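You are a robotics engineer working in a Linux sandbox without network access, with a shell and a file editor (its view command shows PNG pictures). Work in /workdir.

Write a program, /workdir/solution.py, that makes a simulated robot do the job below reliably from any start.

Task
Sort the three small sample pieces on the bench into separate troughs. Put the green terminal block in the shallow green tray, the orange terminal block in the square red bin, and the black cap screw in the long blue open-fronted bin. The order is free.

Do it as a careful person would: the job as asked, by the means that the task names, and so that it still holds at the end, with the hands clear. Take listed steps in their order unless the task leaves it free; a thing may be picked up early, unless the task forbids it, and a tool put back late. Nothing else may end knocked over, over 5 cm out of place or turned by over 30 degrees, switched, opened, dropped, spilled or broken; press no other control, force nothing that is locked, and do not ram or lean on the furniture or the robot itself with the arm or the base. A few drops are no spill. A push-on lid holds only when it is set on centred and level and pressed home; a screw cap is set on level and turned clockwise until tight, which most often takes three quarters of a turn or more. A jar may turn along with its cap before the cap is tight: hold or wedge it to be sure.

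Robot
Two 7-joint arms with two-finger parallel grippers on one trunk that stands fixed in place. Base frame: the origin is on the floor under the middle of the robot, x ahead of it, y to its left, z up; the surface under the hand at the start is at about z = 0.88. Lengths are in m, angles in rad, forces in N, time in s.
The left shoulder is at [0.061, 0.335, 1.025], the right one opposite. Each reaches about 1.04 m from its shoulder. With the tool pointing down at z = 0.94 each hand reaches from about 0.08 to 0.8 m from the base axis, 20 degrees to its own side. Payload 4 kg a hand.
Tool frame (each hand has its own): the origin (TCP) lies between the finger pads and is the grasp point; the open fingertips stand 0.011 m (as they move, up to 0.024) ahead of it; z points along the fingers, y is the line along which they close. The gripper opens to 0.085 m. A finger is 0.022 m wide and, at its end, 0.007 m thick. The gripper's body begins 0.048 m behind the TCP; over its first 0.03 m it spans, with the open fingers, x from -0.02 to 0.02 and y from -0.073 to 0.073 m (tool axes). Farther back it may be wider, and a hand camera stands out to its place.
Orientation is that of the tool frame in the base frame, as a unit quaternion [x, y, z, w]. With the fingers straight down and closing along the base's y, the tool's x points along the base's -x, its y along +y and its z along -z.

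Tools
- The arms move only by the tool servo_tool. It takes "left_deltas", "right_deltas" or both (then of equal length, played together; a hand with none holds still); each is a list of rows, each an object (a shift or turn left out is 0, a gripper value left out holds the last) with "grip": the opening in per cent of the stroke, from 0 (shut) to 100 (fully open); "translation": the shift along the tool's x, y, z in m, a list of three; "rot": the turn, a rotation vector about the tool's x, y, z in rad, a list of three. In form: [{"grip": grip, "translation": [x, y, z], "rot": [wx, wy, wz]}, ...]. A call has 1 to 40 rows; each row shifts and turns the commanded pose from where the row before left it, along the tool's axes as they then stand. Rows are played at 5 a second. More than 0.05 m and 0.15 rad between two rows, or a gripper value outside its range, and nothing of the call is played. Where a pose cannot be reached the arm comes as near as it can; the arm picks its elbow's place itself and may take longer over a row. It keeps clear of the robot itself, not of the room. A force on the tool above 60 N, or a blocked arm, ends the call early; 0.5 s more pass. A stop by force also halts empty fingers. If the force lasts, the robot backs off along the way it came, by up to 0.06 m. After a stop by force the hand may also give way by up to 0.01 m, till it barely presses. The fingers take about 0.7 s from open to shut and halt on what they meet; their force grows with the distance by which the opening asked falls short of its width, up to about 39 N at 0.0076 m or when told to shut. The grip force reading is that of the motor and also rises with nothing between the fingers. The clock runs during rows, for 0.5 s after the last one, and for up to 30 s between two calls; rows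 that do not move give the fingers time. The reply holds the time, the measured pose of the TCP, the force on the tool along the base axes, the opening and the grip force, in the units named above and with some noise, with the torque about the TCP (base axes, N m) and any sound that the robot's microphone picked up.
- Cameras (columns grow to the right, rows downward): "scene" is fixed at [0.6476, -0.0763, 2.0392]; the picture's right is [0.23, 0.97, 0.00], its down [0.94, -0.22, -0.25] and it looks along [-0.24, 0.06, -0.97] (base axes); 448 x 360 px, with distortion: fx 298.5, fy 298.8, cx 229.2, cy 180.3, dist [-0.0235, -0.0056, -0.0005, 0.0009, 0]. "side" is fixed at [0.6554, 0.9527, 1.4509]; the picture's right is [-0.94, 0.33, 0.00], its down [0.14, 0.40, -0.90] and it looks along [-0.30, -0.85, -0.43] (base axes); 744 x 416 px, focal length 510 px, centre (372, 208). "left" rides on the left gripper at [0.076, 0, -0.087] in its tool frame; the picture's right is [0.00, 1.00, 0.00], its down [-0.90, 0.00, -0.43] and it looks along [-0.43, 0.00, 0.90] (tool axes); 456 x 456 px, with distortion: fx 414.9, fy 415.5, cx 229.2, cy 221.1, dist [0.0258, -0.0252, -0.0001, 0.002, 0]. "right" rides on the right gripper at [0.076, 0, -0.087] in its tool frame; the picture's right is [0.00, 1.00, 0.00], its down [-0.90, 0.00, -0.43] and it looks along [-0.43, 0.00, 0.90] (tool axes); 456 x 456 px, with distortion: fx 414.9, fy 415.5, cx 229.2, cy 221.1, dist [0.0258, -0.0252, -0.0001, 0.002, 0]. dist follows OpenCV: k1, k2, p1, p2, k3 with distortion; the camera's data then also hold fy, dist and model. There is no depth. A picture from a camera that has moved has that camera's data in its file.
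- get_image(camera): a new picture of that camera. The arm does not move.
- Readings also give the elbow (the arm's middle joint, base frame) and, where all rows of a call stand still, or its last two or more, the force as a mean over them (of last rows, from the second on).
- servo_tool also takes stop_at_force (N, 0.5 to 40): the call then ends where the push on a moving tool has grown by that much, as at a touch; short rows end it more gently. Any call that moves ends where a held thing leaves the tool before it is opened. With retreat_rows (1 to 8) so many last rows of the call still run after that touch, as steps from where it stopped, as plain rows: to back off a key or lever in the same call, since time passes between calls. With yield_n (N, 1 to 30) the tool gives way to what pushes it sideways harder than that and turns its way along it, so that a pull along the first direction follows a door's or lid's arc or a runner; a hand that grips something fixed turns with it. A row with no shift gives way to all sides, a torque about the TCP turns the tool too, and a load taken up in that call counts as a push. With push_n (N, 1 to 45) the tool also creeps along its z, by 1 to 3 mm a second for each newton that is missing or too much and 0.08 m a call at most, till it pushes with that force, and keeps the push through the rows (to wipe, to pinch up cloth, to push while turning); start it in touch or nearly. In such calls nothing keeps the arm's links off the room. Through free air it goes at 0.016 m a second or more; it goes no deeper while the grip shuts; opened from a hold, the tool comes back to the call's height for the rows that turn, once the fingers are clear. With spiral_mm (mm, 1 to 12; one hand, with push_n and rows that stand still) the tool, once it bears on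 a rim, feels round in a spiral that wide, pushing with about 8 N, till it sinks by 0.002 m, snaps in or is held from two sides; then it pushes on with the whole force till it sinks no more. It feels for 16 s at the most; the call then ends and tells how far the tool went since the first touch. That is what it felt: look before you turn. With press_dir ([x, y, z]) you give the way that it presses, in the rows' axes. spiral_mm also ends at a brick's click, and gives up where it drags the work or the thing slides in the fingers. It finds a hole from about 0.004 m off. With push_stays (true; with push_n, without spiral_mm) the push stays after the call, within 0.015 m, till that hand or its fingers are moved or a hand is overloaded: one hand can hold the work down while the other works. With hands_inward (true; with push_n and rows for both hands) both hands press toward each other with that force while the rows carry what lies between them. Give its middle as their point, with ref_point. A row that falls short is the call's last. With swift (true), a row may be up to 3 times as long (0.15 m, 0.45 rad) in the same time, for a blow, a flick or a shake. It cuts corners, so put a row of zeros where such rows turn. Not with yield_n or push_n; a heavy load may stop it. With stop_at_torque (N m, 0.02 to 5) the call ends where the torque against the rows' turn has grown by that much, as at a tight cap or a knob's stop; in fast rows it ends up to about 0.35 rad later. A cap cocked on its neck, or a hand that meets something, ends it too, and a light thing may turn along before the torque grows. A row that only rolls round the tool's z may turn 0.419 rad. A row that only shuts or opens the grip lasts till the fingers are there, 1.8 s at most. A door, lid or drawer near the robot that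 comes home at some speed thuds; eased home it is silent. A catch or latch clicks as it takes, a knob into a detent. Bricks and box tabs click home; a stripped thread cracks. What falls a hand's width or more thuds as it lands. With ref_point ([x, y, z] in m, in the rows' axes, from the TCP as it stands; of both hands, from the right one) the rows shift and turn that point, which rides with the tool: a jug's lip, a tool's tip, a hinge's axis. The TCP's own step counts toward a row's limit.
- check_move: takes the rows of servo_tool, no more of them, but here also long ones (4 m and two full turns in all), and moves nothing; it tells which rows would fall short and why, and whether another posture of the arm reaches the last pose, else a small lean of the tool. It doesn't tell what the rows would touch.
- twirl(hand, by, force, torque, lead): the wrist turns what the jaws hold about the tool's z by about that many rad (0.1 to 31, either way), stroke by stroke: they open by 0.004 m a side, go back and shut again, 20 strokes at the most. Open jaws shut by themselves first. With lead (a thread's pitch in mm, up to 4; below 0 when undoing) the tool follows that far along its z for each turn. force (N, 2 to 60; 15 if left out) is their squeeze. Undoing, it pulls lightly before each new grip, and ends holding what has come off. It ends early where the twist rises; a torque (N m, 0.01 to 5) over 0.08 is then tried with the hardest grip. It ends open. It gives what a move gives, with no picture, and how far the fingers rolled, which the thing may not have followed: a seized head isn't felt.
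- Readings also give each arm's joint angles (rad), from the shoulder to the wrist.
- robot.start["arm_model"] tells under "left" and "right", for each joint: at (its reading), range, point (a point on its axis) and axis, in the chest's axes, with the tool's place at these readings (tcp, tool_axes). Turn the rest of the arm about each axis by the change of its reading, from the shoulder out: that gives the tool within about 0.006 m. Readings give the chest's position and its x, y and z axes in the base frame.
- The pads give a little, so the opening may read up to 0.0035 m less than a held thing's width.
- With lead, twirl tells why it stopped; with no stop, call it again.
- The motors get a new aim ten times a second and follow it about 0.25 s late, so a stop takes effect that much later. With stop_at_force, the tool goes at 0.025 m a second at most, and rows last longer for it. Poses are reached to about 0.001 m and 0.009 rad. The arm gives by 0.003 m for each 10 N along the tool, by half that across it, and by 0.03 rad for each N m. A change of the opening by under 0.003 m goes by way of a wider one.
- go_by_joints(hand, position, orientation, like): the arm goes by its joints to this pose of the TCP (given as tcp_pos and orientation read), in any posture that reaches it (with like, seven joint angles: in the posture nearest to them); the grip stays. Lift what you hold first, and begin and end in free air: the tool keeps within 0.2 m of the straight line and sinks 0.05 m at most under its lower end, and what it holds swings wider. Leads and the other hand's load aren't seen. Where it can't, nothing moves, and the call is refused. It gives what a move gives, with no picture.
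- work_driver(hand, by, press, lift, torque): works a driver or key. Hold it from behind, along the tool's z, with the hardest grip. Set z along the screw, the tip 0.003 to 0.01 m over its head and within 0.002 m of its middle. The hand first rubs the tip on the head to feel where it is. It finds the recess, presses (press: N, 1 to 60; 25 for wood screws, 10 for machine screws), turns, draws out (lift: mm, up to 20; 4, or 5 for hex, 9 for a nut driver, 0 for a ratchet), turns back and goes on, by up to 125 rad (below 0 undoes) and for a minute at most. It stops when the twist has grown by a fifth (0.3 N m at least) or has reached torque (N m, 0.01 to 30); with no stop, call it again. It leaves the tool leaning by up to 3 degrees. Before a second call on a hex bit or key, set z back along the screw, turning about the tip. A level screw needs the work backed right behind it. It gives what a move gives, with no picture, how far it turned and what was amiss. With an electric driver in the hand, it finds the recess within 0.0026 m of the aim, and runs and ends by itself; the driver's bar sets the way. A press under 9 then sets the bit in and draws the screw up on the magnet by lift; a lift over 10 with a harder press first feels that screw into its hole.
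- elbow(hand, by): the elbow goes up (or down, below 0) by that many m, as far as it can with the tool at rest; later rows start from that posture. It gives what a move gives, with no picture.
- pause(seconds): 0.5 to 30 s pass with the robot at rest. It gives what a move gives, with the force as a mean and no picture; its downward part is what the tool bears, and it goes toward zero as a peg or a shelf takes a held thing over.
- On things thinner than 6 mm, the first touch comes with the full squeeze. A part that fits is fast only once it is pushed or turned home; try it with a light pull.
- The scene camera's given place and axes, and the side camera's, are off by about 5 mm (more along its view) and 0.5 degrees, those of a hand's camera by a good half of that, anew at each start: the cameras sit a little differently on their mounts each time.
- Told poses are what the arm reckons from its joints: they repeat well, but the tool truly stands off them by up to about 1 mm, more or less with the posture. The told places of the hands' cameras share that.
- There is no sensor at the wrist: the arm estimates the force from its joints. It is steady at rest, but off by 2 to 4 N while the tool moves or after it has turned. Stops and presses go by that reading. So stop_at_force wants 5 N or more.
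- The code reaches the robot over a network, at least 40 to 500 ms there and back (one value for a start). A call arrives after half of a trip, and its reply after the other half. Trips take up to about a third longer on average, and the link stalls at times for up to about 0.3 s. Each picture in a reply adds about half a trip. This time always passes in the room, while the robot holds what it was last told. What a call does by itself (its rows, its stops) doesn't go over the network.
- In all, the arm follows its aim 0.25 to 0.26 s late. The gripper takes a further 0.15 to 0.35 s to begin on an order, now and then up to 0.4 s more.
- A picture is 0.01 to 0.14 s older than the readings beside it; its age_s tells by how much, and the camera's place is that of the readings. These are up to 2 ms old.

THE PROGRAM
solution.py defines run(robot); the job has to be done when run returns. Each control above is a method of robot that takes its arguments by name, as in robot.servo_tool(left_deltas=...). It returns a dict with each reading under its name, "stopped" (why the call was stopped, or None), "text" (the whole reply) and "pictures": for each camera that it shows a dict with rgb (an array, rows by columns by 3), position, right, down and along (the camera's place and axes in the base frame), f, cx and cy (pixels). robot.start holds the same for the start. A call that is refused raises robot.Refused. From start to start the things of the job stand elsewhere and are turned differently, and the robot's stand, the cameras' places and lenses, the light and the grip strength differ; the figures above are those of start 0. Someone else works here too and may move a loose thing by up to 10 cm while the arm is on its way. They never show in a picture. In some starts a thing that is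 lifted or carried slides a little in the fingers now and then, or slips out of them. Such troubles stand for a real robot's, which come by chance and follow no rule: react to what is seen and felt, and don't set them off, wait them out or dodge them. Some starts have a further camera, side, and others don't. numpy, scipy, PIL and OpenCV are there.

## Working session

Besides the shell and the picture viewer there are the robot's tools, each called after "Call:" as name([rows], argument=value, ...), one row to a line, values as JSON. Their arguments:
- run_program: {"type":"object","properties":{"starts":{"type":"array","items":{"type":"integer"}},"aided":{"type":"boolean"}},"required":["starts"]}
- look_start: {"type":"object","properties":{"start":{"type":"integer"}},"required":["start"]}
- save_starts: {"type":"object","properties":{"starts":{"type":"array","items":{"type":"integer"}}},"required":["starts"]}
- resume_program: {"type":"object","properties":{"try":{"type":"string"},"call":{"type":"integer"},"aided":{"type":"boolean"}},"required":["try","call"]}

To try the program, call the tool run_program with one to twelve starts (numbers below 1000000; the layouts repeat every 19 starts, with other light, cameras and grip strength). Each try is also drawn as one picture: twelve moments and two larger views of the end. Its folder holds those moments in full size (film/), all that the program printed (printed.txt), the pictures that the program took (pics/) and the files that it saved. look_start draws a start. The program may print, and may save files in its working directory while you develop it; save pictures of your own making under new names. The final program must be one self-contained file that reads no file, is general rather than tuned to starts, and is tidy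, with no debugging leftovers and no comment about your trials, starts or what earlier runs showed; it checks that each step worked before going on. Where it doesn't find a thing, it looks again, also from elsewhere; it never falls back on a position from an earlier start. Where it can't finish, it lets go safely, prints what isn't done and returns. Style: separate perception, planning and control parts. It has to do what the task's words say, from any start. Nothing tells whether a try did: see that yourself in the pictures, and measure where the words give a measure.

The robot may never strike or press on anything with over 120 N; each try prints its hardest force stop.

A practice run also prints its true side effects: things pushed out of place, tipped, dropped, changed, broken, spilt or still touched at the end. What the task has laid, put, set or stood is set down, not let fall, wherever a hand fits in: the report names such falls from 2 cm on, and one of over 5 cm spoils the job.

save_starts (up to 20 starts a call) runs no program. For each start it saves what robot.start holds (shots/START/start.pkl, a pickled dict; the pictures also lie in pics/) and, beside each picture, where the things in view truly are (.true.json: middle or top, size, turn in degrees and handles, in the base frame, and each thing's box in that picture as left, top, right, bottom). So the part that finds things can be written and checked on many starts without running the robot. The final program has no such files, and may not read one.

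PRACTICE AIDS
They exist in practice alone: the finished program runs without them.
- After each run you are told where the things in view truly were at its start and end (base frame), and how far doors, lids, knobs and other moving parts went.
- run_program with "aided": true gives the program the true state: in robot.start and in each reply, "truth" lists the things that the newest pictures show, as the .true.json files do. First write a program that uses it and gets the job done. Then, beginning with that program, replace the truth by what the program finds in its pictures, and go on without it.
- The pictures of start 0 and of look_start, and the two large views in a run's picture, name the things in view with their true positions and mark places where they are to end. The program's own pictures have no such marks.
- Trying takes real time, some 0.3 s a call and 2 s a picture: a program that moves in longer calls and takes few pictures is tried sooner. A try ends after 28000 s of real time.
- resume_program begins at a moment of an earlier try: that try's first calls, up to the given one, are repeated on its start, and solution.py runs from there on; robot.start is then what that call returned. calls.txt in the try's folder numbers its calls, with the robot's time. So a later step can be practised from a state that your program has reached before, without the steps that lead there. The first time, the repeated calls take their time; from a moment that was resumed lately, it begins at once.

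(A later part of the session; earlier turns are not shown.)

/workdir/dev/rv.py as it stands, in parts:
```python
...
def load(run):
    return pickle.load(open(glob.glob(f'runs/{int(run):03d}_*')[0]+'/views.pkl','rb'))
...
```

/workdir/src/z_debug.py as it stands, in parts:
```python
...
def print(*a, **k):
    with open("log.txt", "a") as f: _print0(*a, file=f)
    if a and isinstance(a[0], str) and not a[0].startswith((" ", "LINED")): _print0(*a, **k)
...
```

```bash
cd /workdir && cat runs/006_start12/log.txt | cut -c1-230; cat runs/006_start12/calls.txt | cut -c1-200 | sed -n 1,200p | tail -75
```

```text
   v0 #0 scene grB[-2.1 -10.2 0.2] reB[-0.9 -8.9 0.2] blB[-5.4 -13.1 0.4] gr[-0.9 -11.7 14.3] or[0.3 -11.0 -3.0] bl[-0.9 -11.4 5.1]
   v1 #0 left grB[-3.6 -4.7 -0.7] blB[-4.3 0.1 -0.9] gr[-5.8 -1.9 5.8] bl[-4.0 -2.8 -1.0]
   v2 #0 right grB[3.0 -0.3 -0.1] reB[0.8 -1.7 -0.1] gr[-0.9 0.4 -0.1] or[-0.3 -0.1 1.2]
   v3 #3 scene grB[3.0 -0.3 -0.1] reB[0.8 -1.7 -0.1] blB[-4.3 0.1 -0.9] gr[-0.9 -11.7 14.3] or[-0.3 -0.1 1.2] bl[-4.0 -2.8 -1.0]
   v4 #5 left grB[-1.7 -4.4 -0.5] gr[-3.4 -0.5 0.3] bl[-1.0 -3.2 -0.8]
   v5 #7 left grB[1.6 -5.2 -0.6] blB[10.0 -2.9 -0.7] gr[0.9 -0.9 2.8] bl[3.7 -5.6 0.5]
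   v6 #9 left grB[1.0 -5.2 -0.0] bl[3.8 -0.9 -0.3]
   v7 #11 left grB[-0.2 -1.5 0.2] gr[-2.4 -0.3 3.7]
 calibrated left [-1.2  0.9  0. ]
   v8 #14 right grB[1.4 -0.5 -0.2] gr[-2.3 0.5 0.8]
   v9 #16 right grB[3.6 -2.4 0.3] gr[0.3 -1.0 3.0]
   v10 #18 right bl[1.1 -2.9 0.3]
   v11 #20 right grB[-0.4 -3.2 -0.7] blB[4.0 3.0 -0.7] gr[-1.1 0.9 1.9] bl[-85.9 -42.5 -106.7]
 calibrated right [ 0.3 -0.6  0. ]
   v12 #23 left gr[-2.6 -5.0 4.9]
   v13 #24 scene grB[-0.4 -3.2 -0.7] reB[0.8 -1.7 -0.1] blB[4.0 3.0 -0.7] or[-0.3 -0.1 1.2]
LINED UP green terminal block (True, 'left', 0.026, 0.046, 0.0285, 0.0)
 descend #27 left to [0.447 0.144 0.91 ] lean 0.00: height 0.1 mm; lateral [-0.3 -0.7] [-1.0, 0.7, -0.1] [ 2.8 -1.   1.6  1.8  1.   1.4  0.4]
 grip #28 0.000 -> 0.0266
green terminal block: the left hand was stopped: the arm fell short
   v14 #32 left grB[16.2 -3.2 -0.2]
     #35 t=76.6 left stop: stopped in row 10 (left hand): the force on the tool changed by as much as was asked; the commanded pose now l [0.4503, 0.0595, 0.9099] [-1.0, -0.1, -0.2] w 0.0266 []
 descend #35 left to [0.45  0.06  0.912] lean 0.00: height -1.9 mm; lateral [ 0.3 -0.5] [-1.0, -0.1, -0.2] [ 3.  -1.   1.7  1.6  1.   1.4  0.3]
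 grip #36 0.034 -> 0.0337
   v15 #39 left bl[-2.6 -3.6 1.0]
   v16 #41 left bl[1.1 -0.4 -0.9]
   v17 #42 scene grB[16.2 -3.2 -0.2] reB[0.8 -1.7 -0.1] blB[4.0 3.0 -0.7] gr[-0.7 -4.5 -0.0] or[-0.3 -0.1 1.2]
LINED UP black cap screw (True, 'left', 0.008, 0.028, 0.0725, 0.0)
     #45 t=93.2 left stop: stopped in row 8 (left hand): the force on the tool changed by as much as was asked; the commanded pose now li [0.3605, 0.2632, 0.9038] [-0.1, 0.0, 0.1] w 0.0278 []
 descend #45 left to [0.361 0.263 0.905] lean 0.00: height -1.5 mm; lateral [-0.5  0.4] [-0.1, 0.0, 0.1] [ 2.4 -0.4  1.9  2.2  0.5  0.9 -1. ]
 grip #47 0.000 -> 0.0081
   v18 #50 left blB[3.5 -2.8 -0.6]
   v19 #52 left 
     #54 t=108.2 left stop: stopped in row 8 (left hand): the force on the tool changed by as much as was asked; the commanded pose now li [0.4193, 0.4683, 0.909] [-0.5, 0.9, 1.5] w 0.0081 []
 descend #54 left to [0.419 0.468 0.909] lean 0.00: height 0.1 mm; lateral [0.7 0.1] [-0.5, 0.9, 1.5] [ 1.9 -0.8  1.7  2.   0.8  1.2 -0.4]
 grip #55 0.016 -> 0.0163
   v20 #58 left 
   v21 #60 left blB[5.6 -1.2 -0.9]
   v22 #62 left blB[1.4 -1.3 -0.8]
black cap screw: it isn't where it was seen
   v23 #64 left gr[-0.1 0.5 -0.1]
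   v24 #65 scene grB[16.2 -3.2 -0.2] reB[0.8 -1.7 -0.1] blB[1.4 -1.3 -0.8] or[-0.3 -0.1 1.2] bl[339.7 47.0 1.1]
LINED UP green terminal block (True, 'left', 0.027, 0.047, 0.0391, 0.0)
 descend #68 left to [0.451 0.064 0.906] lean 0.00: height 1.1 mm; lateral [-0.3  0.2] [-0.1, 0.5, 0.3] [ 3.1 -0.8  2.1  1.7  0.7  1.2 -2.6]
 grip #69 0.000 -> 0.0266
green terminal block: the left hand was stopped: the arm fell short
   v25 #73 left 
     #76 t=145.3 left stop: stopped in row 8 (left hand): the force on the tool changed by as much as was asked; the commanded pose now li [0.4508, 0.0406, 0.9072] [-0.3, 1.1, 1.2] w 0.0266 []
 descend #76 left to [0.45  0.04  0.908] lean 0.00: height -0.5 mm; lateral [0.8 0.6] [-0.3, 1.1, 1.2] [ 3.  -1.   1.7  1.6  1.   1.5 -2.9]
 grip #77 0.035 -> 0.0348
   v26 #81 right reB[0.3 -0.6 0.3] or[0.1 -1.0 -1.6]
   v27 #82 scene grB[16.2 -3.2 -0.2] reB[0.3 -0.6 0.3] blB[1.4 -1.3 -0.8] gr[-0.2 0.6 -0.3] bl[334.5 47.3 178.8]
LINED UP orange terminal block (True, 'right', 0.027, 0.041, 0.0115, 1.22)
 descend #85 right to [ 0.398 -0.241  0.908] lean 0.17: height -0.5 mm; lateral [-1.9  1. ] [-0.1, 0.1, 0.8] [ 2.3 -0.5  1.7  2.2  0.8  0.8 -0.5]
 grip #86 0.000 -> 0.0266
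   v28 #89 right reB[1.9 -1.8 0.2]
   v29 #91 right 
     #93 t=180.9 right stop: stopped in row 6 (right hand): the force on the tool changed by as much as was asked; the commanded pose now l [0.5406, -0.2761, 0.9154] [-0.1, -0.4, 1.3] w 0.0266 []
 descend #93 right to [ 0.541 -0.279  0.911] lean 0.00: height 4.7 mm; lateral [-0.3  2.7] [-0.1, -0.4, 1.3] [ 2.6 -0.8  2.   1.6  0.7  1.2 -0.6]
 grip #94 0.035 -> 0.0348
   v30 #97 right reB[1.8 -2.3 -0.1] or[-0.4 -1.4 0.4]
   v31 #100 left 
   v32 #102 left 
   v33 #104 left 
black cap screw: it isn't where it was seen
   v34 #106 left gr[-1.0 0.1 1.8]
   v35 #107 scene grB[16.2 -3.2 -0.2] reB[1.8 -2.3 -0.1] blB[1.4 -1.3 -0.8] bl[340.8 162.5 32.0]
LINED UP green terminal block (True, 'left', 0.027, 0.047, 0.0402, 0.0)
 descend #110 left to [0.45  0.04  0.906] lean 0.00: height -1.4 mm; lateral [-1.8  1.5] [-0.6, 0.9, -1.2] [ 3.1 -1.   1.7  1.6  1.   1.4  0.3]
 grip #111 0.000 -> 0.0266
green terminal block: the left hand was stopped: the arm fell short
survey: the left hand was stopped: the arm fell short
survey: the left hand was stopped: the arm fell short
survey: the left hand was stopped: the arm fell short
survey: the left hand was stopped: the arm fell short
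survey: the left hand was stopped: the arm fell short
survey: the left hand was stopped: the arm fell short
survey: the left hand was stopped: the arm fell short
survey: the left hand was stopped: the arm fell short
survey: the left hand was stopped: the arm fell short
survey: the left hand was stopped: the arm fell short
the left hand was stopped: the arm fell short
NOT DONE: green terminal block is not known to be in the green tray
orange terminal block is in the red bin
NOT DONE: black cap screw is not known to be in the blue bin
cpu 15 s
51 102.1 s servo_tool
52 102.3 s get_image
53 106.0 s servo_tool
54 108.2 s servo_tool
55 109.5 s servo_tool
56 111.5 s servo_tool
57 113.2 s servo_tool
58 113.3 s get_image
59 116.5 s servo_tool
60 116.6 s get_image
61 122.3 s servo_tool
62 122.4 s get_image
63 126.6 s servo_tool
64 126.8 s get_image
65 127.2 s get_image
66 129.2 s servo_tool
67 131.2 s servo_tool
68 133.0 s servo_tool
69 134.5 s servo_tool
70 135.9 s servo_tool
71 137.6 s servo_tool
72 139.1 s servo_tool
73 139.4 s get_image
74 141.0 s servo_tool
75 143.0 s servo_tool
76 145.3 s servo_tool
77 146.6 s servo_tool
78 148.0 s servo_tool
79 153.1 s servo_tool
80 159.1 s servo_tool
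81 159.2 s get_image
82 159.8 s get_image
83 161.9 s servo_tool
84 166.7 s servo_tool
85 168.5 s servo_tool
86 170.0 s servo_tool
87 172.6 s servo_tool
88 174.4 s servo_tool
89 174.5 s get_image
90 176.7 s servo_tool
91 176.8 s get_image
92 179.1 s servo_tool
93 180.9 s servo_tool
94 182.2 s servo_tool
95 183.6 s servo_tool
96 185.0 s servo_tool
97 185.1 s get_image
98 189.0 s servo_tool
99 193.5 s servo_tool
100 193.6 s get_image
101 195.8 s servo_tool
102 195.9 s get_image
103 202.2 s servo_tool
104 202.3 s get_image
105 206.9 s servo_tool
106 207.0 s get_image
107 207.3 s get_image
108 209.1 s servo_tool
109 211.1 s servo_tool
110 213.1 s servo_tool
111 214.8 s servo_tool
112 216.2 s servo_tool
113 217.4 s servo_tool
114 218.4 s servo_tool
115 219.2 s servo_tool
116 220.1 s servo_tool
117 220.9 s servo_tool
118 221.8 s servo_tool
119 222.7 s servo_tool
120 223.5 s servo_tool
121 224.4 s servo_tool
122 225.2 s servo_tool
123 226.1 s servo_tool
124 227.0 s servo_tool
125 231.3 s servo_tool
```

```bash
cd /workdir && python3 - <<'E'
import pickle,numpy as np
np.set_printoptions(precision=3,suppress=True,linewidth=200)
d=pickle.load(open('shots/12/start.pkl','rb'))
for s in ('left','right'):
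    m=d['arm_model'][s]
    for k,v in m.items(): print(s,k,np.array(v).round(4).tolist())
for s in range(0,57):
    d=pickle.load(open(f'shots/{s}/start.pkl','rb'))
    print(s,np.array(d['left_joint angles']).round(2),np.array(d['left_tcp_pos']),np.array(d['left_elbow']).round(2),np.array(d['right_joint angles']).round(2),np.array(d['chest position']).round(3), 'side' in d['pictures'])
E
```

```text
left at [0.48, -0.0332, 0.0066, 1.4115, -0.0002, 1.764, 2.6697]
left range [[-3.0543, 3.0543], [-2.1991, 2.1991], [-3.0543, 3.0543], [0.0349, 2.5307], [-3.0543, 3.0543], [-2.042, 2.042], [-3.0543, 3.0543]]
left point [[0.06, 0.33, -0.1284], [0.0625, 0.3348, 0.0], [0.0592, 0.3436, 0.2103], [0.0501, 0.3412, 0.4205], [0.2293, 0.2423, 0.4604], [0.3218, 0.1948, 0.4807], [0.3216, 0.1946, 0.3132]]
left axis [[0.0, 0.0, -1.0], [0.4617, 0.8871, 0.0], [-0.0294, 0.0153, 0.9995], [0.4557, 0.8901, -0.0002], [0.8737, -0.4473, 0.1913], [0.4558, 0.8901, -0.0004], [-0.0009, 0.0, -1.0]]Traceback (most recent call last):
  File "<stdin>", line 6, in <module>
numpy._core._exceptions._UFuncOutputCastingError: Cannot cast ufunc 'multiply' output from dtype('float64') to dtype('bool') with casting rule 'same_kind'
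```

```bash
cd /workdir && cat runs/006_start8/log.txt | cut -c1-200 | head -120
```

```text
   v0 #0 scene grB[3.4 -11.0 0.1] reB[1.2 -11.4 0.3] blB[5.9 -9.7 -0.6] gr[5.8 -9.3 -3.3] or[2.1 -9.6 -2.5] bl[2.5 -11.3 0.4]
   v1 #0 left grB[8.0 -0.3 0.1] blB[10.8 6.0 -0.3] gr[5.0 1.8 2.0]
   v2 #0 right grB[4.7 1.4 0.3] reB[2.1 1.3 0.3] or[2.0 0.8 1.8] bl[-0.2 0.9 -0.1]
   v3 #3 scene grB[4.7 1.4 0.3] reB[2.1 1.3 0.3] blB[10.8 6.0 -0.3] gr[5.0 1.8 2.0] or[2.0 0.8 1.8] bl[-0.2 0.9 -0.1]
   v4 #5 left grB[6.9 1.6 0.6] blB[8.5 7.6 0.0] gr[3.6 3.5 2.4]
   v5 #7 left blB[3.5 6.9 0.1] gr[-1.2 3.0 2.8]
   v6 #9 left grB[-0.7 -4.6 0.2]
   v7 #11 left grB[11.4 1.8 3.7] blB[8.7 1.9 0.0] gr[4.0 -1.8 0.5]
 calibrated left [ 3.4 -1.1  0. ]
   v8 #13 left gr[1.9 0.8 -0.0]
   v9 #14 scene grB[11.4 1.8 3.7] reB[2.1 1.3 0.3] blB[8.7 1.9 0.0] or[2.0 0.8 1.8] bl[-0.2 0.9 -0.1]
LINED UP green terminal block (True, 'left', 0.027, 0.047, 0.0295, 0.0)
 descend #17 left to [0.475 0.221 0.906] lean 0.00: height 0.2 mm; lateral [-0.2 -0.2] [0.7, 0.1, -0.6] [ 0.8  0.5  0.8  1.8 -0.4  1.  -1.3]
 grip #18 0.000 -> 0.0266
   v10 #21 left grB[1.0 -0.2 0.2]
   v11 #23 left 
     #25 t=48.6 left stop: stopped in row 9 (left hand): the force on the tool changed by as much as was asked; the commanded pose now li [0.6811, 0.0552, 0.9106] [-1.3, 0.9, 2.2] w 0.0266 []
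 descend #25 left to [0.682 0.056 0.911] lean 0.00: height -0.1 mm; lateral [-0.9 -0.6] [-1.3, 0.9, 2.2] [ 0.6  1.1  0.8  0.6 -0.7  1.6 -2. ]
 grip #26 0.035 -> 0.0349
   v12 #29 left grB[0.9 2.6 0.2] reB[-1.1 -1.5 0.3] gr[1.4 1.6 -1.1]
   v13 #32 right reB[2.3 -0.8 0.3] or[2.5 -0.1 0.7] bl[0.0 0.6 -0.4]
   v14 #34 right or[1.7 0.3 -0.5] bl[-0.4 0.3 0.2]
   v15 #36 right or[0.4 1.3 0.9]
   v16 #38 right grB[2.4 3.5 -0.0] or[1.8 1.6 1.0] bl[-0.9 1.7 0.7]
 calibrated right [0.9 0.1 0. ]
   v17 #40 right or[2.2 0.9 -1.5]
   v18 #41 scene grB[2.4 3.5 -0.0] reB[2.3 -0.8 0.3] blB[8.7 1.9 0.0] bl[-0.9 1.7 0.7]
LINED UP orange terminal block (True, 'right', 0.027, 0.047, 0.0925, 0.0)
 descend #44 right to [ 0.45  -0.119  0.906] lean 0.00: height 1.8 mm; lateral [-0.5  0.9] [0.0, 0.9, 0.0] [ 0.9  0.5  0.6  1.7 -0.3  1.  -0.9]
 grip #45 0.000 -> 0.0274
   v19 #48 right reB[-1.2 -2.6 0.3] bl[3.5 -1.2 0.3]
   v20 #50 right 
     #52 t=100.6 right stop: stopped in row 10 (right hand): the force on the tool changed by as much as was asked; the commanded pose now  [0.6961, -0.2602, 0.9122] [1.1, -0.2, -0.5] w 0.0274 []
 descend #52 right to [ 0.696 -0.261  0.911] lean 0.00: height 1.5 mm; lateral [0.3 0.4] [1.1, -0.2, -0.5] [ 0.4  1.   0.7  0.9 -0.6  1.4 -1.4]
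 grip #53 0.035 -> 0.0349
   v21 #56 right grB[3.8 2.0 -0.2] reB[3.5 -3.3 0.3] or[1.7 1.6 -0.6]
   v22 #60 left reB[3.4 0.9 0.5] bl[0.5 0.1 1.1]
   v23 #61 scene grB[3.8 2.0 -0.2] reB[3.4 0.9 0.5] blB[8.7 1.9 0.0]
LINED UP black cap screw (False, 'left', 0.037, 0.057, 0.011, 2.28)
 descend #64 left to [ 0.559 -0.19   0.905] lean 0.10: height -1.8 mm; lateral [-4.1 -2. ] [-1.1, -0.7, 4.4] [ 0.8  1.1 -0.1  0.5  0.1  1.5  1.9]
 grip #66 0.000 -> 0.0371
   v24 #69 left 
     #72 t=147.4 left stop: stopped in row 7 (left hand): the force on the tool changed by as much as was asked; the commanded pose now li [0.5076, -0.0413, 0.9067] [0.0, -0.3, 1.6] w 0.0371 []
 descend #72 left to [ 0.51  -0.04   0.903] lean 0.00: height 3.3 mm; lateral [-2.4 -1.3] [0.0, -0.3, 1.6] [ 0.7  0.8 -0.1  1.2  0.1  1.2  2. ]
 grip #73 0.045 -> 0.0446
   v25 #76 left bl[-0.6 0.3 0.8]
   v26 #78 left bl[1.3 -0.8 0.2]
   v27 #79 scene grB[3.8 2.0 -0.2] reB[3.4 0.9 0.5] blB[8.7 1.9 0.0]
LINED UP black cap screw (True, 'left', 0.008, 0.028, 0.0397, 0.0)
 descend #82 left to [ 0.511 -0.035  0.905] lean 0.00: height -1.3 mm; lateral [-0.3  0.6] [-0.7, 1.4, 3.7] [ 0.8  0.8  0.3  1.2 -0.2  1.2  0.6]
 grip #84 0.000 -> 0.0076
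   v28 #87 left blB[0.2 0.2 -0.1]
   v29 #89 left 
     #91 t=181.5 left stop: stopped in row 9 (left hand): the force on the tool changed by as much as was asked; the commanded pose now li [0.6461, 0.3788, 0.9086] [0.3, -0.2, -0.8] w 0.0076 []
 descend #91 left to [0.647 0.378 0.909] lean 0.00: height -0.3 mm; lateral [-0.9  0.7] [0.3, -0.2, -0.8] [ 0.   0.8  0.2  1.2 -0.2  1.2  1.8]
 grip #92 0.016 -> 0.0166
   v30 #95 left 
   v31 #97 left blB[0.8 0.3 -0.0]
   v32 #99 left grB[-28.0 -23.5 -14.8] blB[1.0 2.1 -0.0]
black cap screw: it isn't where it was seen
   v33 #101 scene grB[3.4 -11.1 0.1] reB[3.4 0.9 0.5] blB[1.0 2.1 -0.0]
   v34 #103 left grB[1.1 -2.5 0.2] blB[1.0 2.8 -0.1]
   v35 #105 left grB[0.8 -2.2 0.1] blB[0.6 1.9 -0.0]
   v36 #107 left blB[2.5 -3.4 0.1]
   v37 #109 left grB[1.6 -1.0 0.2] blB[1.4 2.7 0.1]
   v38 #111 left 
   v39 #113 left blB[6.2 4.0 0.1]
   v40 #115 left 
   v41 #117 left grB[1.3 0.8 0.4] reB[-0.4 -2.8 0.3]
   v42 #120 right grB[2.4 -2.8 0.2] blB[5.0 3.9 -0.5]
   v43 #122 right 
   v44 #124 right grB[3.1 2.7 0.1] reB[0.2 -0.3 0.2]
   v45 #126 right 
   v46 #128 right grB[-2.0 1.4 0.2] reB[2.2 -1.4 0.3]
   v47 #130 right grB[6.2 2.8 -1.3]
   v48 #132 right 
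black cap screw: the black cap screw is nowhere to be seen
   v49 #134 scene grB[6.2 2.8 -1.3] reB[2.2 -1.4 0.3] blB[5.0 3.9 -0.5]
   v50 #136 left grB[1.3 -2.3 0.4] blB[1.0 2.4 -0.1]
   v51 #138 left grB[0.5 -2.5 0.2] blB[0.5 1.7 -0.1]
   v52 #140 left blB[1.9 -3.2 0.1]
   v53 #142 left grB[1.4 -1.1 0.2] blB[1.2 2.7 0.1]
   v54 #144 left 
   v55 #146 left blB[6.7 3.8 -0.1]
   v56 #148 left grB[1.4 1.9 0.3] reB[-0.8 -2.1 -0.4]
   v57 #150 left 
   v58 #153 right grB[2.5 -2.6 0.3] blB[5.5 3.7 -0.6]
   v59 #155 right 
   v60 #157 right grB[3.3 3.0 0.1] reB[0.5 0.1 0.2]
   v61 #159 right 
   v62 #161 right grB[-1.8 1.0 0.2] reB[2.4 -1.7 0.3]
   v63 #163 right grB[7.5 2.4 -2.2] reB[1.6 1.1 0.3]
   v64 #165 right 
black cap screw: the black cap screw is nowhere to be seen
   v65 #167 scene grB[7.5 2.4 -2.2] reB[1.6 1.1 0.3] blB[5.5 3.7 -0.6]
   v66 #169 left grB[0.7 -2.1 0.3] blB[0.9 2.9 -0.1]
   v67 #171 left grB[0.7 -2.4 0.2] blB[0.5 2.0 -0.1]
   v68 #173 left blB[1.2 -3.4 0.1]
   v69 #175 left grB[1.3 -1.1 0.2] blB[1.1 2.6 0.1]
   v70 #177 left 
   v71 #179 left blB[5.0 3.7 0.5]
black cap screw: the left hand was stopped: the arm fell short
   v72 #182 scene grB[1.3 -1.1 0.2] reB[1.6 1.1 0.3] blB[5.0 3.7 0.5]
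   v73 #184 left grB[1.0 -1.9 0.3] blB[0.9 2.8 -0.1]
   v74 #186 left grB[0.6 -2.0 0.2] blB[0.5 2.2 -0.1]
   v75 #188 left blB[2.5 -3.5 0.1]
   v76 #190 left grB[1.2 -0.8 0.2] blB[1.3 2.7 0.0]
   v77 #192 left 
   v78 #194 left blB[5.7 4.0 0.0]
black cap screw: the left hand was stopped: the arm fell short
   v79 #197 scene grB[1.2 -0.8 0.2] reB[1.6 1.1 0.3] blB[5.7 4.0 0.0]
   v80 #199 left grB[1.0 -2.4 0.3] blB[0.6 1.9 -0.1]
   v81 #201 left grB[0.4 -1.8 0.2] blB[0.4 2.3 -0.1]
   v82 #203 left blB[1.3 -2.9 0.1]
   v83 #205 left grB[1.4 -0.9 0.2] blB[1.4 2.8 0.1]
   v84 #207 left 
   v85 #209 left blB[5.3 3.6 0.3]
black cap screw: the left hand was stopped: the arm fell short
   v86 #212 scene grB[1.4 -0.9 0.2] reB[1.6 1.1 0.3] blB[5.3 3.6 0.3]
   v87 #214 left grB[0.8 -1.3 0.3] blB[1.0 3.9 -0.1]
```

```bash
cd /workdir && python3 - <<'E'
import pickle,numpy as np
np.set_printoptions(precision=3,suppress=True,linewidth=200)
d=pickle.load(open('shots/12/start.pkl','rb'))
for s in ('left','right'):
    m=d['arm_model'][s]
    for k,v in m.items(): print(s,k,v)
for s in range(0,57):
    d=pickle.load(open(f'shots/{s}/start.pkl','rb'))
    print(s,np.array(d['left_joint angles']).round(2),np.array(d['left_tcp_pos']),np.array(d['right_joint angles']).round(2),np.array(d['chest position']).round(3), 'side' in d['pictures'])
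E
```

```text
left at [0.47997, -0.03316, 0.00663, 1.41145, -0.00017, 1.764, 2.66966]
left range [[-3.05433, 3.05433], [-2.19911, 2.19911], [-3.05433, 3.05433], [0.03491, 2.53073], [-3.05433, 3.05433], [-2.04204, 2.04204], [-3.05433, 3.05433]]
left point [[0.06, 0.33, -0.1284], [0.0625, 0.3348, 0.0], [0.0592, 0.3436, 0.2103], [0.0501, 0.3412, 0.4205], [0.2293, 0.2423, 0.4604], [0.3218, 0.1948, 0.4807], [0.3216, 0.1946, 0.3132]]
left axis [[0.0, 0.0, -1.0], [0.4617, 0.8871, 0.0], [-0.0294, 0.0153, 0.9995], [0.4557, 0.8901, -0.0002], [0.8737, -0.4473, 0.1913], [0.4558, 0.8901, -0.0004], [-0.0009, 0.0, -1.0]]
left slides [False, False, False, False, False, False, False]
left tcp [0.3215, 0.1946, 0.1712]
left tool_axes [[-1.0, 0.0013, 0.0009], [0.0013, 1.0, 0.0], [-0.0009, 0.0, -1.0]]
right at [0.6648, 0.2227, -0.02845, 1.12347, 0.00681, 1.79612, 2.45114]
right range [[-3.05433, 3.05433], [-2.19911, 2.19911], [-3.05433, 3.05433], [0.03491, 2.53073], [-3.05433, 3.05433], [-2.04204, 2.04204], [-3.05433, 3.05433]]
right point [[0.06, -0.33, -0.1284], [0.0633, -0.3342, 0.0], [0.1038, -0.3106, 0.2052], [0.1363, -0.277, 0.4104], [0.2888, -0.1426, 0.4569], [0.3683, -0.0767, 0.4805], [0.3681, -0.0766, 0.3131]]
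right axis [[0.0, 0.0, 1.0], [-0.6169, 0.787, 0.0], [-0.1738, -0.1362, -0.9753], [-0.6384, 0.7696, 0.0063], [-0.7512, -0.6213, -0.2229], [-0.6373, 0.7706, -0.0003], [0.0002, 0.0006, 1.0]]
right slides [False, False, False, False, False, False, False]
right tcp [0.3681, -0.0767, 0.171]
right tool_axes [[-1.0, -0.0005, 0.0002], [-0.0005, 1.0, -0.0006], [-0.0002, -0.0006, -1.0]]
0 [ 0.17  0.03 -0.03  1.35  0.    1.76  2.94] [0.375 0.265 1.196] [ 0.58  0.13 -0.03  1.24  0.    1.77  2.53] [-0.    -0.     1.025] True
1 [ 0.44 -0.02 -0.04  1.4   0.    1.76  2.66] [0.325 0.189 1.196] [ 0.56  0.17 -0.1   1.19  0.02  1.78  2.48] [0.    0.    1.025] True
2 [ 0.57  0.09 -0.    1.29  0.    1.77  2.57] [0.348 0.141 1.196] [0.6  0.   0.09 1.38 0.   1.76 2.64] [0.    0.    1.025] True
3 [ 0.45  0.04 -0.09  1.33  0.    1.76  2.6 ] [0.339 0.163 1.196] [ 0.59  0.11 -0.    1.26  0.    1.77  2.54] [ 0.    -0.     1.025] True
4 [ 0.51  0.07 -0.05  1.31  0.    1.76  2.58] [0.345 0.151 1.196] [ 0.55  0.06 -0.01  1.32  0.    1.77  2.59] [0.    0.    1.025] True
5 [ 0.44  0.08 -0.12  1.17  0.01  1.89  2.59] [0.341 0.159 1.235] [ 0.52  0.09 -0.06  1.28  0.    1.77  2.56] [-0.     0.     1.025] True
6 [ 0.54  0.19 -0.14  1.08  0.03  1.88  2.47] [0.361 0.104 1.223] [0.52 0.02 0.   1.35 0.   1.76 2.62] [0.    0.    1.025] True
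7 [ 0.56  0.09 -0.02  1.29  0.    1.77  2.57] [0.349 0.141 1.196] [0.53 0.01 0.03 1.37 0.   1.76 2.63] [-0.    -0.     1.025] True
8 [ 0.49  0.04 -0.04  1.33  0.    1.76  2.6 ] [0.34  0.162 1.196] [ 0.54  0.08 -0.04  1.29  0.    1.77  2.57] [0.    0.    1.025] True
9 [ 0.69 -0.01  0.19  1.39  0.    1.76  2.64] [0.329 0.181 1.196] [ 0.52  0.09 -0.06  1.29  0.    1.77  2.56] [ 0.    -0.     1.025] True
10 [ 0.4   0.08 -0.18  1.3   0.01  1.77  2.57] [0.345 0.15  1.196] [ 0.64  0.17 -0.    1.19  0.    1.78  2.5 ] [0.    0.    1.025] True
11 [ 0.55  0.15 -0.08  1.11  0.01  1.88  2.52] [0.356 0.122 1.227] [ 0.48 -0.03  0.    1.41  0.    1.76  2.66] [0.    0.    1.025] True
12 [ 0.48 -0.03  0.01  1.41  0.    1.76  2.67] [0.322 0.195 1.196] [ 0.66  0.22 -0.03  1.12  0.01  1.8   2.45] [ 0.    -0.     1.025] True
13 [ 0.48  0.09 -0.11  1.29  0.01  1.77  2.56] [0.348 0.143 1.196] [0.55 0.02 0.04 1.36 0.   1.76 2.62] [-0.    -0.     1.025] True
14 [ 0.45  0.08 -0.13  1.3   0.01  1.77  2.56] [0.346 0.146 1.196] [ 0.59  0.11 -0.01  1.26  0.    1.77  2.54] [0.    0.    1.025] True
15 [ 2.26 -0.49  1.29  1.34  0.5   1.9   2.31] [0.387 0.249 1.197] [ 0.62  0.17 -0.03  1.19  0.01  1.78  2.5 ] [0.    0.    1.025] True
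16 [ 0.45  0.12 -0.16  1.15  0.02  1.87  2.54] [0.351 0.136 1.226] [ 0.61  0.15 -0.02  1.22  0.    1.78  2.51] [-0.     0.     1.025] True
17 [ 0.62  0.13  0.02  1.24 -0.    1.77  2.53] [0.356 0.121 1.196] [ 0.73 -0.02  0.23  1.4   0.    1.76  2.65] [-0.    -0.     1.025] True
18 [0.53 0.03 0.01 1.26 0.   1.85 2.63] [0.334 0.173 1.222] [ 0.57  0.14 -0.05  1.23  0.01  1.78  2.52] [0.    0.    1.025] True
19 [ 0.53  0.04 -0.01  1.33  0.    1.76  2.6 ] [0.34  0.161 1.196] [ 0.59  0.11 -0.    1.26  0.    1.77  2.54] [-0.     0.     1.025] True
20 [ 0.46 -0.02 -0.02  1.4  -0.    1.76  2.66] [0.324 0.19  1.196] [ 0.63  0.2  -0.05  1.15  0.01  1.79  2.46] [0.    0.    1.025] True
21 [ 0.5   0.05 -0.05  1.33  0.    1.76  2.6 ] [0.341 0.16  1.196] [ 0.59  0.12 -0.01  1.25  0.    1.77  2.54] [-0.    -0.     1.025] True
22 [ 0.49  0.03 -0.02  1.23  0.    1.88  2.63] [0.332 0.177 1.231] [ 0.6   0.13 -0.01  1.24  0.    1.78  2.53] [0.    0.    1.025] True
23 [0.54 0.01 0.03 1.37 0.   1.76 2.63] [0.333 0.175 1.196] [0.53 0.01 0.03 1.37 0.   1.76 2.63] [-0.    -0.     1.025] True
24 [ 0.41  0.04 -0.13  1.33  0.    1.76  2.6 ] [0.34  0.162 1.196] [ 0.55  0.04  0.    1.33 -0.    1.76  2.6 ] [-0.    -0.     1.025] True
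25 [ 0.59  0.16 -0.05  1.21  0.01  1.78  2.5 ] [0.36  0.11  1.196] [0.53 0.02 0.01 1.36 0.   1.76 2.63] [ 0.    -0.     1.025] True
26 [ 0.56  0.04  0.03  1.34 -0.    1.76  2.61] [0.338 0.165 1.196] [ 0.52  0.08 -0.06  1.29  0.    1.77  2.57] [-0.    -0.     1.025] True
27 [ 0.55  0.1  -0.04  1.27  0.    1.77  2.55] [0.351 0.135 1.196] [ 0.49  0.04 -0.04  1.26  0.    1.84  2.61] [0.    0.    1.025] True
28 [ 0.48  0.07 -0.09  1.31  0.    1.77  2.57] [0.345 0.149 1.196] [ 0.56  0.17 -0.1   1.2   0.02  1.78  2.49] [ 0.    -0.     1.025] True
29 [ 0.47 -0.04  0.    1.42 -0.    1.76  2.67] [0.321 0.196 1.196] [ 0.58  0.12 -0.02  1.25  0.    1.77  2.54] [0.    0.    1.025] True
30 [ 0.47  0.13 -0.15  1.16  0.02  1.86  2.53] [0.352 0.134 1.221] [ 0.44 -0.03 -0.03  1.4  -0.    1.76  2.66] [-0.     0.     1.025] True
31 [ 0.47 -0.01 -0.03  1.39  0.    1.76  2.65] [0.328 0.184 1.196] [ 0.62  0.17 -0.03  1.2   0.    1.78  2.5 ] [-0.    -0.     1.025] True
32 [ 0.48  0.09 -0.1   1.28  0.01  1.77  2.56] [0.349 0.14  1.196] [ 0.6   0.13 -0.01  1.24  0.    1.78  2.53] [ 0.    -0.     1.025] True
33 [ 0.49  0.02 -0.02  1.36  0.    1.76  2.63] [0.334 0.174 1.196] [ 0.56  0.07 -0.01  1.3   0.    1.77  2.58] [-0.     0.     1.025] True
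34 [ 0.51  0.05 -0.03  1.33  0.    1.76  2.6 ] [0.341 0.159 1.196] [ 0.56  0.17 -0.1   1.2   0.01  1.78  2.49] [-0.     0.     1.025] True
35 [ 0.54  0.13 -0.09  1.23  0.01  1.78  2.52] [0.357 0.12  1.196] [0.6  0.   0.09 1.38 0.   1.76 2.64] [0.    0.    1.025] True
36 [ 0.49  0.09 -0.09  1.28  0.01  1.77  2.56] [0.349 0.14  1.196] [ 0.53 -0.06  0.07  1.43  0.    1.76  2.68] [0.    0.    1.025] True
37 [ 0.48 -0.02  0.    1.4   0.    1.76  2.66] [0.325 0.189 1.196] [ 0.63  0.2  -0.05  1.15  0.01  1.79  2.46] [-0.    -0.     1.025] True
38 [ 0.01  0.06 -0.24  1.32  0.01  1.77  2.9 ] [0.382 0.255 1.196] [ 0.59  0.12 -0.01  1.25  0.    1.77  2.54] [ 0.    -0.     1.025] True
39 [ 0.34  0.09 -0.26  1.29  0.02  1.77  2.55] [0.346 0.147 1.196] [ 0.62  0.17 -0.03  1.19  0.01  1.78  2.49] [ 0.    -0.     1.025] True
40 [ 0.52  0.08 -0.06  1.3   0.    1.77  2.57] [0.346 0.147 1.196] [ 0.56  0.08 -0.    1.3   0.    1.77  2.57] [ 0.    -0.     1.025] True
41 [ 0.59  0.12 -0.01  1.25  0.    1.77  2.54] [0.355 0.126 1.196] [ 0.64  0.16  0.02  1.1  -0.    1.88  2.52] [-0.    -0.     1.025] True
42 [ 0.57  0.03  0.04  1.35 -0.    1.76  2.61] [0.338 0.166 1.196] [0.52 0.01 0.   1.37 0.   1.76 2.63] [-0.     0.     1.025] True
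43 [ 0.51  0.05 -0.04  1.33  0.    1.76  2.6 ] [0.341 0.158 1.196] [0.6  0.   0.09 1.37 0.   1.77 2.64] [-0.     0.     1.025] True
44 [ 0.66  0.16  0.03  1.21 -0.    1.78  2.51] [0.36  0.108 1.196] [ 0.54  0.09 -0.04  1.28  0.    1.77  2.56] [0.    0.    1.025] True
45 [ 0.61  0.16 -0.03  1.19  0.    1.78  2.5 ] [0.362 0.105 1.196] [ 0.62 -0.02  0.13  1.4   0.    1.76  2.65] [-0.     0.     1.025] True
46 [ 0.49  0.04 -0.03  1.21  0.    1.89  2.62] [0.335 0.171 1.234] [ 0.56  0.17 -0.1   1.2   0.02  1.78  2.49] [-0.    -0.     1.025] True
47 [ 0.49 -0.   -0.    1.38  0.    1.76  2.64] [0.329 0.182 1.196] [ 0.54  0.05 -0.01  1.33  0.    1.76  2.59] [0.    0.    1.025] True
48 [ 0.5   0.07 -0.04  1.18  0.    1.9   2.6 ] [0.34  0.162 1.236] [ 0.52  0.1  -0.07  1.27  0.01  1.77  2.55] [-0.    -0.     1.025] True
49 [ 0.5   0.15 -0.16  1.22  0.02  1.78  2.49] [0.358 0.114 1.196] [ 1.68 -0.13  1.04  1.35  0.12  1.86  2.53] [-0.     0.     1.025] True
50 [ 0.59  0.02  0.07  1.36 -0.    1.76  2.62] [0.335 0.17  1.196] [ 0.58  0.14 -0.05  1.23  0.01  1.78  2.52] [-0.     0.     1.025] True
51 [ 0.43  0.11 -0.17  1.15  0.02  1.88  2.55] [0.348 0.144 1.231] [0.55 0.04 0.01 1.33 0.   1.76 2.6 ] [ 0.    -0.     1.025] True
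52 [ 0.58  0.14 -0.05  1.22  0.01  1.78  2.51] [0.358 0.114 1.196] [ 0.6   0.12 -0.01  1.24  0.    1.77  2.53] [-0.    -0.     1.025] True
53 [ 0.55 -0.    0.06  1.32  0.    1.83  2.66] [0.326 0.187 1.217] [ 0.64  0.19 -0.02  1.17  0.    1.78  2.48] [-0.     0.     1.025] True
54 [ 0.41  0.04 -0.11  1.2   0.    1.9   2.62] [0.333 0.176 1.237] [0.52 0.02 0.01 1.36 0.   1.76 2.63] [-0.     0.     1.025] True
55 [ 0.62  0.14  0.02  1.12 -0.    1.87  2.54] [0.355 0.122 1.226] [0.55 0.04 0.01 1.34 0.   1.76 2.6 ] [ 0.    -0.     1.025] True
56 [ 0.44  0.04 -0.1   1.34  0.    1.76  2.6 ] [0.339 0.163 1.196] [ 0.55  0.15 -0.09  1.22  0.01  1.78  2.5 ] [0.    0.    1.025] True
```

```bash
cd /workdir && cat > dev/joints.py <<'E'
import pickle,numpy as np,sys,glob
np.set_printoptions(precision=2,suppress=True,linewidth=200)
V=pickle.load(open(glob.glob(f'runs/{sys.argv[1]}')[0]+'/views.pkl','rb'))
a,b=int(sys.argv[2]),int(sys.argv[3])
for i,r in list(enumerate(V))[a:b]:
    R=r['readings']; s=r['name'] if r['name']!='scene' else 'left'
    print(i,r['n'],r['name'],np.array(R[s+'_tcp_pos']),np.array(R[s+'_joint angles']),np.array(R[s+'_elbow']), '' if r['name']!='scene' else np.array(R['right_joint angles']))
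E
python3 dev/joints.py 006_start12 0 16; python3 dev/joints.py 006_start8 0 12;  python3 dev/joints.py 006_start8 30 80
```

```text
0 0 scene [0.32 0.19 1.2 ] [ 0.48 -0.03  0.01  1.41  0.    1.76  2.67] [0.05 0.34 1.45] [ 0.67  0.22 -0.03  1.12  0.01  1.8   2.45]
1 0 left [0.32 0.19 1.2 ] [ 0.48 -0.03  0.01  1.41  0.    1.76  2.67] [0.05 0.34 1.45] 
2 0 right [ 0.37 -0.08  1.2 ] [ 0.67  0.22 -0.03  1.12  0.01  1.8   2.45] [ 0.14 -0.28  1.44] 
3 3 scene [0.25 0.5  1.17] [-0.04 -0.18  0.55  1.58  0.09  1.71  2.2 ] [-0.01  0.33  1.44] [ 0.03 -0.19  0.59  1.59  0.11  1.71  2.18]
4 5 left [0.45 0.14 1.08] [ 0.47  0.3   0.01  1.38 -0.    1.47  2.36] [0.17 0.28 1.43] 
5 7 left [0.45 0.14 1.09] [ 0.65  0.29  0.28  1.39 -0.08  1.47  0.87] [0.16 0.26 1.43] 
6 9 left [0.45 0.14 1.09] [ 0.85  0.31  0.56  1.4  -0.17  1.48 -0.62] [0.15 0.23 1.42] 
7 11 left [0.45 0.14 1.08] [ 1.06  0.36  0.89  1.41 -0.28  1.51 -2.08] [0.14 0.2  1.42] 
8 14 right [0.45 0.15 1.08] [ 0.87  0.84 -0.09  0.47  0.07  1.84  2.33] [ 0.27 -0.1   1.31] 
9 16 right [0.45 0.15 1.08] [ 0.91  0.83  0.1   0.48 -0.08  1.83  0.81] [ 0.25 -0.09  1.31] 
10 18 right [0.45 0.15 1.08] [ 0.97  0.83  0.36  0.49 -0.27  1.84 -0.7 ] [ 0.24 -0.07  1.31] 
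11 20 right [0.45 0.15 1.08] [ 1.02  0.84  0.55  0.49 -0.41  1.86 -2.23] [ 0.23 -0.06  1.3 ] 
12 23 left [0.45 0.15 0.97] [ 2.73 -0.93  1.5   1.69  0.92  1.56  0.48] [0.37 0.45 1.28] 
13 24 scene [0.45 0.15 0.97] [ 2.73 -0.93  1.5   1.69  0.92  1.56  0.48] [0.37 0.45 1.28] [ 0.48 -0.29  0.85  1.59  0.22  1.74 -2.68]
14 32 left [0.45 0.06 0.99] [ 2.99 -0.89  1.62  1.5   0.89  1.58  0.39] [0.38 0.37 1.3 ] 
15 39 left [0.27 0.22 0.97] [ 2.32 -0.74  1.1   2.23  0.66  1.36  0.09] [0.26 0.53 1.34] 
0 0 scene [0.34 0.16 1.2 ] [ 0.49  0.04 -0.04  1.33  0.    1.76  2.6 ] [0.08 0.33 1.44] [ 0.54  0.08 -0.04  1.29  0.    1.77  2.57]
1 0 left [0.34 0.16 1.2 ] [ 0.49  0.04 -0.04  1.33  0.    1.76  2.6 ] [0.08 0.33 1.44] 
2 0 right [ 0.35 -0.14  1.2 ] [ 0.54  0.08 -0.04  1.29  0.    1.77  2.57] [ 0.09 -0.32  1.44] 
3 3 scene [0.25 0.5  1.17] [-0.05 -0.18  0.53  1.58  0.09  1.71  2.2 ] [-0.01  0.33  1.44] [-0.03 -0.18  0.56  1.59  0.09  1.71  2.2 ]
4 5 left [0.48 0.22 1.08] [ 0.34  0.29  0.12  1.41 -0.03  1.45  2.39] [0.18 0.29 1.43] 
5 7 left [0.48 0.22 1.08] [ 0.53  0.29  0.38  1.42 -0.11  1.45  0.9 ] [0.17 0.27 1.43] 
6 9 left [0.48 0.22 1.08] [ 0.72  0.32  0.67  1.42 -0.2   1.47 -0.58] [0.17 0.24 1.42] 
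7 11 left [0.48 0.22 1.08] [ 0.94  0.39  1.03  1.44 -0.33  1.5  -2.02] [0.16 0.2  1.41] 
8 13 left [0.48 0.22 0.97] [ 0.83  0.44  0.83  1.68 -0.35  1.19 -1.42] [0.19 0.2  1.4 ] 
9 14 scene [0.48 0.22 0.97] [ 0.83  0.44  0.83  1.68 -0.35  1.19 -1.42] [0.19 0.2  1.4 ] [-0.03 -0.19  0.55  1.59  0.09  1.71  2.2 ]
10 21 left [0.68 0.06 1.01] [ 0.6   0.93  0.77  0.59 -0.63  1.63 -2.03] [0.34 0.14 1.27] 
11 23 left [0.68 0.06 0.95] [ 0.56  1.08  0.73  0.46 -0.63  1.7  -2.02] [0.38 0.14 1.22] 
30 95 left [0.65 0.38 1.02] [ 0.    0.71  0.21  0.9  -0.14  1.55  1.8 ] [0.34 0.34 1.34] 
31 97 left [0.65 0.38 1.07] [-0.    0.72  0.23  0.73 -0.15  1.71  1.65] [0.34 0.34 1.34] 
32 99 left [0.65 0.38 1.07] [ 0.2   0.77  0.82  0.75 -0.55  1.77 -1.31] [0.35 0.28 1.32] 
33 101 scene [0.25 0.5  1.17] [ 0.48 -0.3   0.84  1.59  0.23  1.74 -1.93] [-0.04  0.39  1.43] [ 0.47 -0.28  0.84  1.59  0.21  1.75 -2.06]
34 103 left [0.65 0.35 1.12] [ 0.17  0.79  0.83  0.55 -0.59  1.93 -1.36] [0.36 0.29 1.32] 
35 105 left [0.58 0.34 1.12] [ 0.4   0.6   0.92  0.97 -0.47  1.76 -1.26] [0.28 0.24 1.37] 
36 107 left [0.58 0.51 1.12] [ 0.02  0.7   0.96  0.8  -0.58  1.85 -1.26] [0.33 0.33 1.34] 
37 109 left [0.58 0.17 1.12] [ 0.63  0.65  0.82  0.83 -0.47  1.8  -1.31] [0.27 0.19 1.36] 
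38 111 left [0.38 0.34 1.12] [ 0.95 -0.02  0.98  1.64  0.01  1.51 -1.57] [0.07 0.34 1.45] 
39 113 left [0.38 0.51 1.12] [ 0.48  0.23  1.27  1.52 -0.21  1.55 -1.29] [0.15 0.29 1.43] 
40 115 left [0.38 0.17 1.12] [ 1.19  0.12  0.84  1.54 -0.08  1.53 -1.46] [0.09 0.28 1.44] 
41 117 left [0.62 0.05 1.12] [ 0.69  0.76  0.75  0.61 -0.54  1.73 -1.37] [0.29 0.15 1.33] 
42 120 right [ 0.57 -0.    1.12] [ 0.67  0.8   0.5   0.44 -0.38  1.91 -1.62] [ 0.3  -0.14  1.32] 
43 122 right [0.38 0.   1.12] [ 1.11  0.36  0.49  1.21 -0.17  1.61 -1.58] [ 0.13 -0.2   1.42] 
44 124 right [ 0.58 -0.17  1.12] [ 0.54  0.62  0.61  0.83 -0.35  1.78 -1.52] [ 0.28 -0.21  1.36] 
45 126 right [ 0.38 -0.17  1.12] [ 0.97  0.1   0.59  1.53 -0.07  1.52 -1.65] [ 0.09 -0.29  1.44] 
46 128 right [ 0.68 -0.26  1.12] [ 0.3   0.76  0.67  0.57 -0.49  1.78 -1.55] [ 0.34 -0.25  1.33] 
47 130 right [ 0.58 -0.34  1.12] [ 0.32  0.56  0.72  0.96 -0.37  1.73 -1.48] [ 0.28 -0.27  1.38] 
48 132 right [ 0.38 -0.34  1.12] [ 0.7  -0.01  0.74  1.63  0.    1.51 -1.71] [ 0.07 -0.33  1.45] 
49 134 scene [0.25 0.5  1.17] [ 0.64 -0.35  0.9   1.59  0.28  1.77 -2.01] [-0.05  0.42  1.42] [ 0.45 -0.27  0.84  1.58  0.21  1.75 -2.05]
50 136 left [0.65 0.36 1.12] [ 0.18  0.82  0.96  0.51 -0.71  1.97 -1.35] [0.37 0.28 1.31] 
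51 138 left [0.58 0.34 1.12] [ 0.45  0.64  1.07  0.97 -0.56  1.79 -1.2 ] [0.29 0.23 1.36] 
52 140 left [0.58 0.51 1.12] [ 0.05  0.73  1.09  0.8  -0.66  1.88 -1.22] [0.34 0.32 1.34] 
53 142 left [0.58 0.17 1.12] [ 0.68  0.68  0.99  0.84 -0.57  1.83 -1.25] [0.28 0.17 1.35] 
54 144 left [0.38 0.34 1.12] [ 1.29 -0.06  1.29  1.65  0.05  1.5  -1.61] [0.07 0.35 1.45] 
55 146 left [0.38 0.51 1.12] [ 0.53  0.28  1.4   1.52 -0.28  1.58 -1.22] [0.17 0.28 1.43] 
56 148 left [0.66 0.07 1.12] [ 0.59  0.85  0.9   0.43 -0.72  1.83 -1.4 ] [0.33 0.16 1.3 ] 
57 150 left [0.38 0.17 1.12] [ 1.41  0.15  1.13  1.55 -0.14  1.52 -1.38] [0.08 0.26 1.44] 
58 153 right [ 0.57 -0.    1.12] [ 0.68  0.8   0.51  0.45 -0.39  1.9  -1.61] [ 0.3  -0.14  1.32] 
59 155 right [0.38 0.   1.12] [ 1.12  0.36  0.51  1.21 -0.18  1.6  -1.57] [ 0.13 -0.2   1.42] 
60 157 right [ 0.58 -0.17  1.12] [ 0.55  0.63  0.62  0.82 -0.36  1.78 -1.52] [ 0.28 -0.21  1.36] 
61 159 right [ 0.38 -0.17  1.12] [ 0.98  0.1   0.59  1.54 -0.06  1.52 -1.65] [ 0.09 -0.29  1.44] 
62 161 right [ 0.68 -0.26  1.12] [ 0.29  0.76  0.67  0.58 -0.49  1.77 -1.55] [ 0.34 -0.25  1.33] 
63 163 right [ 0.58 -0.34  1.12] [ 0.33  0.57  0.76  0.96 -0.38  1.74 -1.47] [ 0.28 -0.26  1.38] 
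64 165 right [ 0.38 -0.34  1.12] [ 0.69 -0.01  0.73  1.64  0.01  1.51 -1.72] [ 0.07 -0.34  1.45] 
65 167 scene [0.25 0.5  1.17] [ 0.95 -0.51  0.92  1.59  0.42  1.85 -2.27] [-0.05  0.5   1.4 ] [ 0.48 -0.28  0.85  1.59  0.21  1.75 -2.06]
66 169 left [0.65 0.36 1.12] [ 2.83 -0.89  1.95  0.5   0.91  1.99 -1.81] [0.37 0.42 1.29] 
67 171 left [0.58 0.34 1.12] [ 2.59 -0.75  1.83  0.97  0.76  1.84 -2.02] [0.31 0.47 1.34] 
68 173 left [0.58 0.51 1.12] [ 2.38 -0.8   1.89  0.81  0.81  1.89 -1.95] [0.28 0.53 1.32] 
69 175 left [0.58 0.17 1.12] [ 2.99 -0.81  1.84  0.84  0.82  1.9  -1.97] [0.36 0.36 1.32] 
70 177 left [0.38 0.34 1.12] [ 1.81 -0.47  1.27  1.65  0.45  1.63 -2.14] [0.11 0.51 1.4 ] 
71 179 left [0.38 0.51 1.12] [ 1.57 -0.56  1.42  1.52  0.56  1.7  -2.19] [0.07 0.55 1.38] 
72 182 scene [0.25 0.5  1.17] [ 1.04 -0.57  0.89  1.6   0.46  1.89 -2.38] [-0.05  0.53  1.38] [ 0.48 -0.28  0.86  1.58  0.21  1.75 -2.06]
73 184 left [0.65 0.36 1.12] [ 2.81 -0.9   1.9   0.53  0.95  2.   -1.84] [0.37 0.42 1.29] 
74 186 left [0.58 0.34 1.12] [ 2.58 -0.78  1.77  0.97  0.79  1.86 -2.04] [0.31 0.47 1.33] 
75 188 left [0.58 0.51 1.12] [ 2.36 -0.82  1.83  0.82  0.84  1.91 -1.97] [0.28 0.53 1.32] 
76 190 left [0.58 0.17 1.12] [ 2.98 -0.82  1.81  0.84  0.85  1.91 -1.99] [0.36 0.37 1.32] 
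77 192 left [0.38 0.34 1.12] [ 1.89 -0.55  1.23  1.64  0.52  1.69 -2.25] [0.13 0.53 1.39] 
78 194 left [0.38 0.51 1.12] [ 1.6  -0.64  1.32  1.53  0.63  1.75 -2.28] [0.08 0.58 1.36] 
79 197 scene [0.25 0.5  1.18] [ 1.03 -0.57  0.89  1.59  0.47  1.89 -2.38] [-0.05  0.53  1.38] [ 0.48 -0.28  0.86  1.58  0.21  1.75 -2.06]
```

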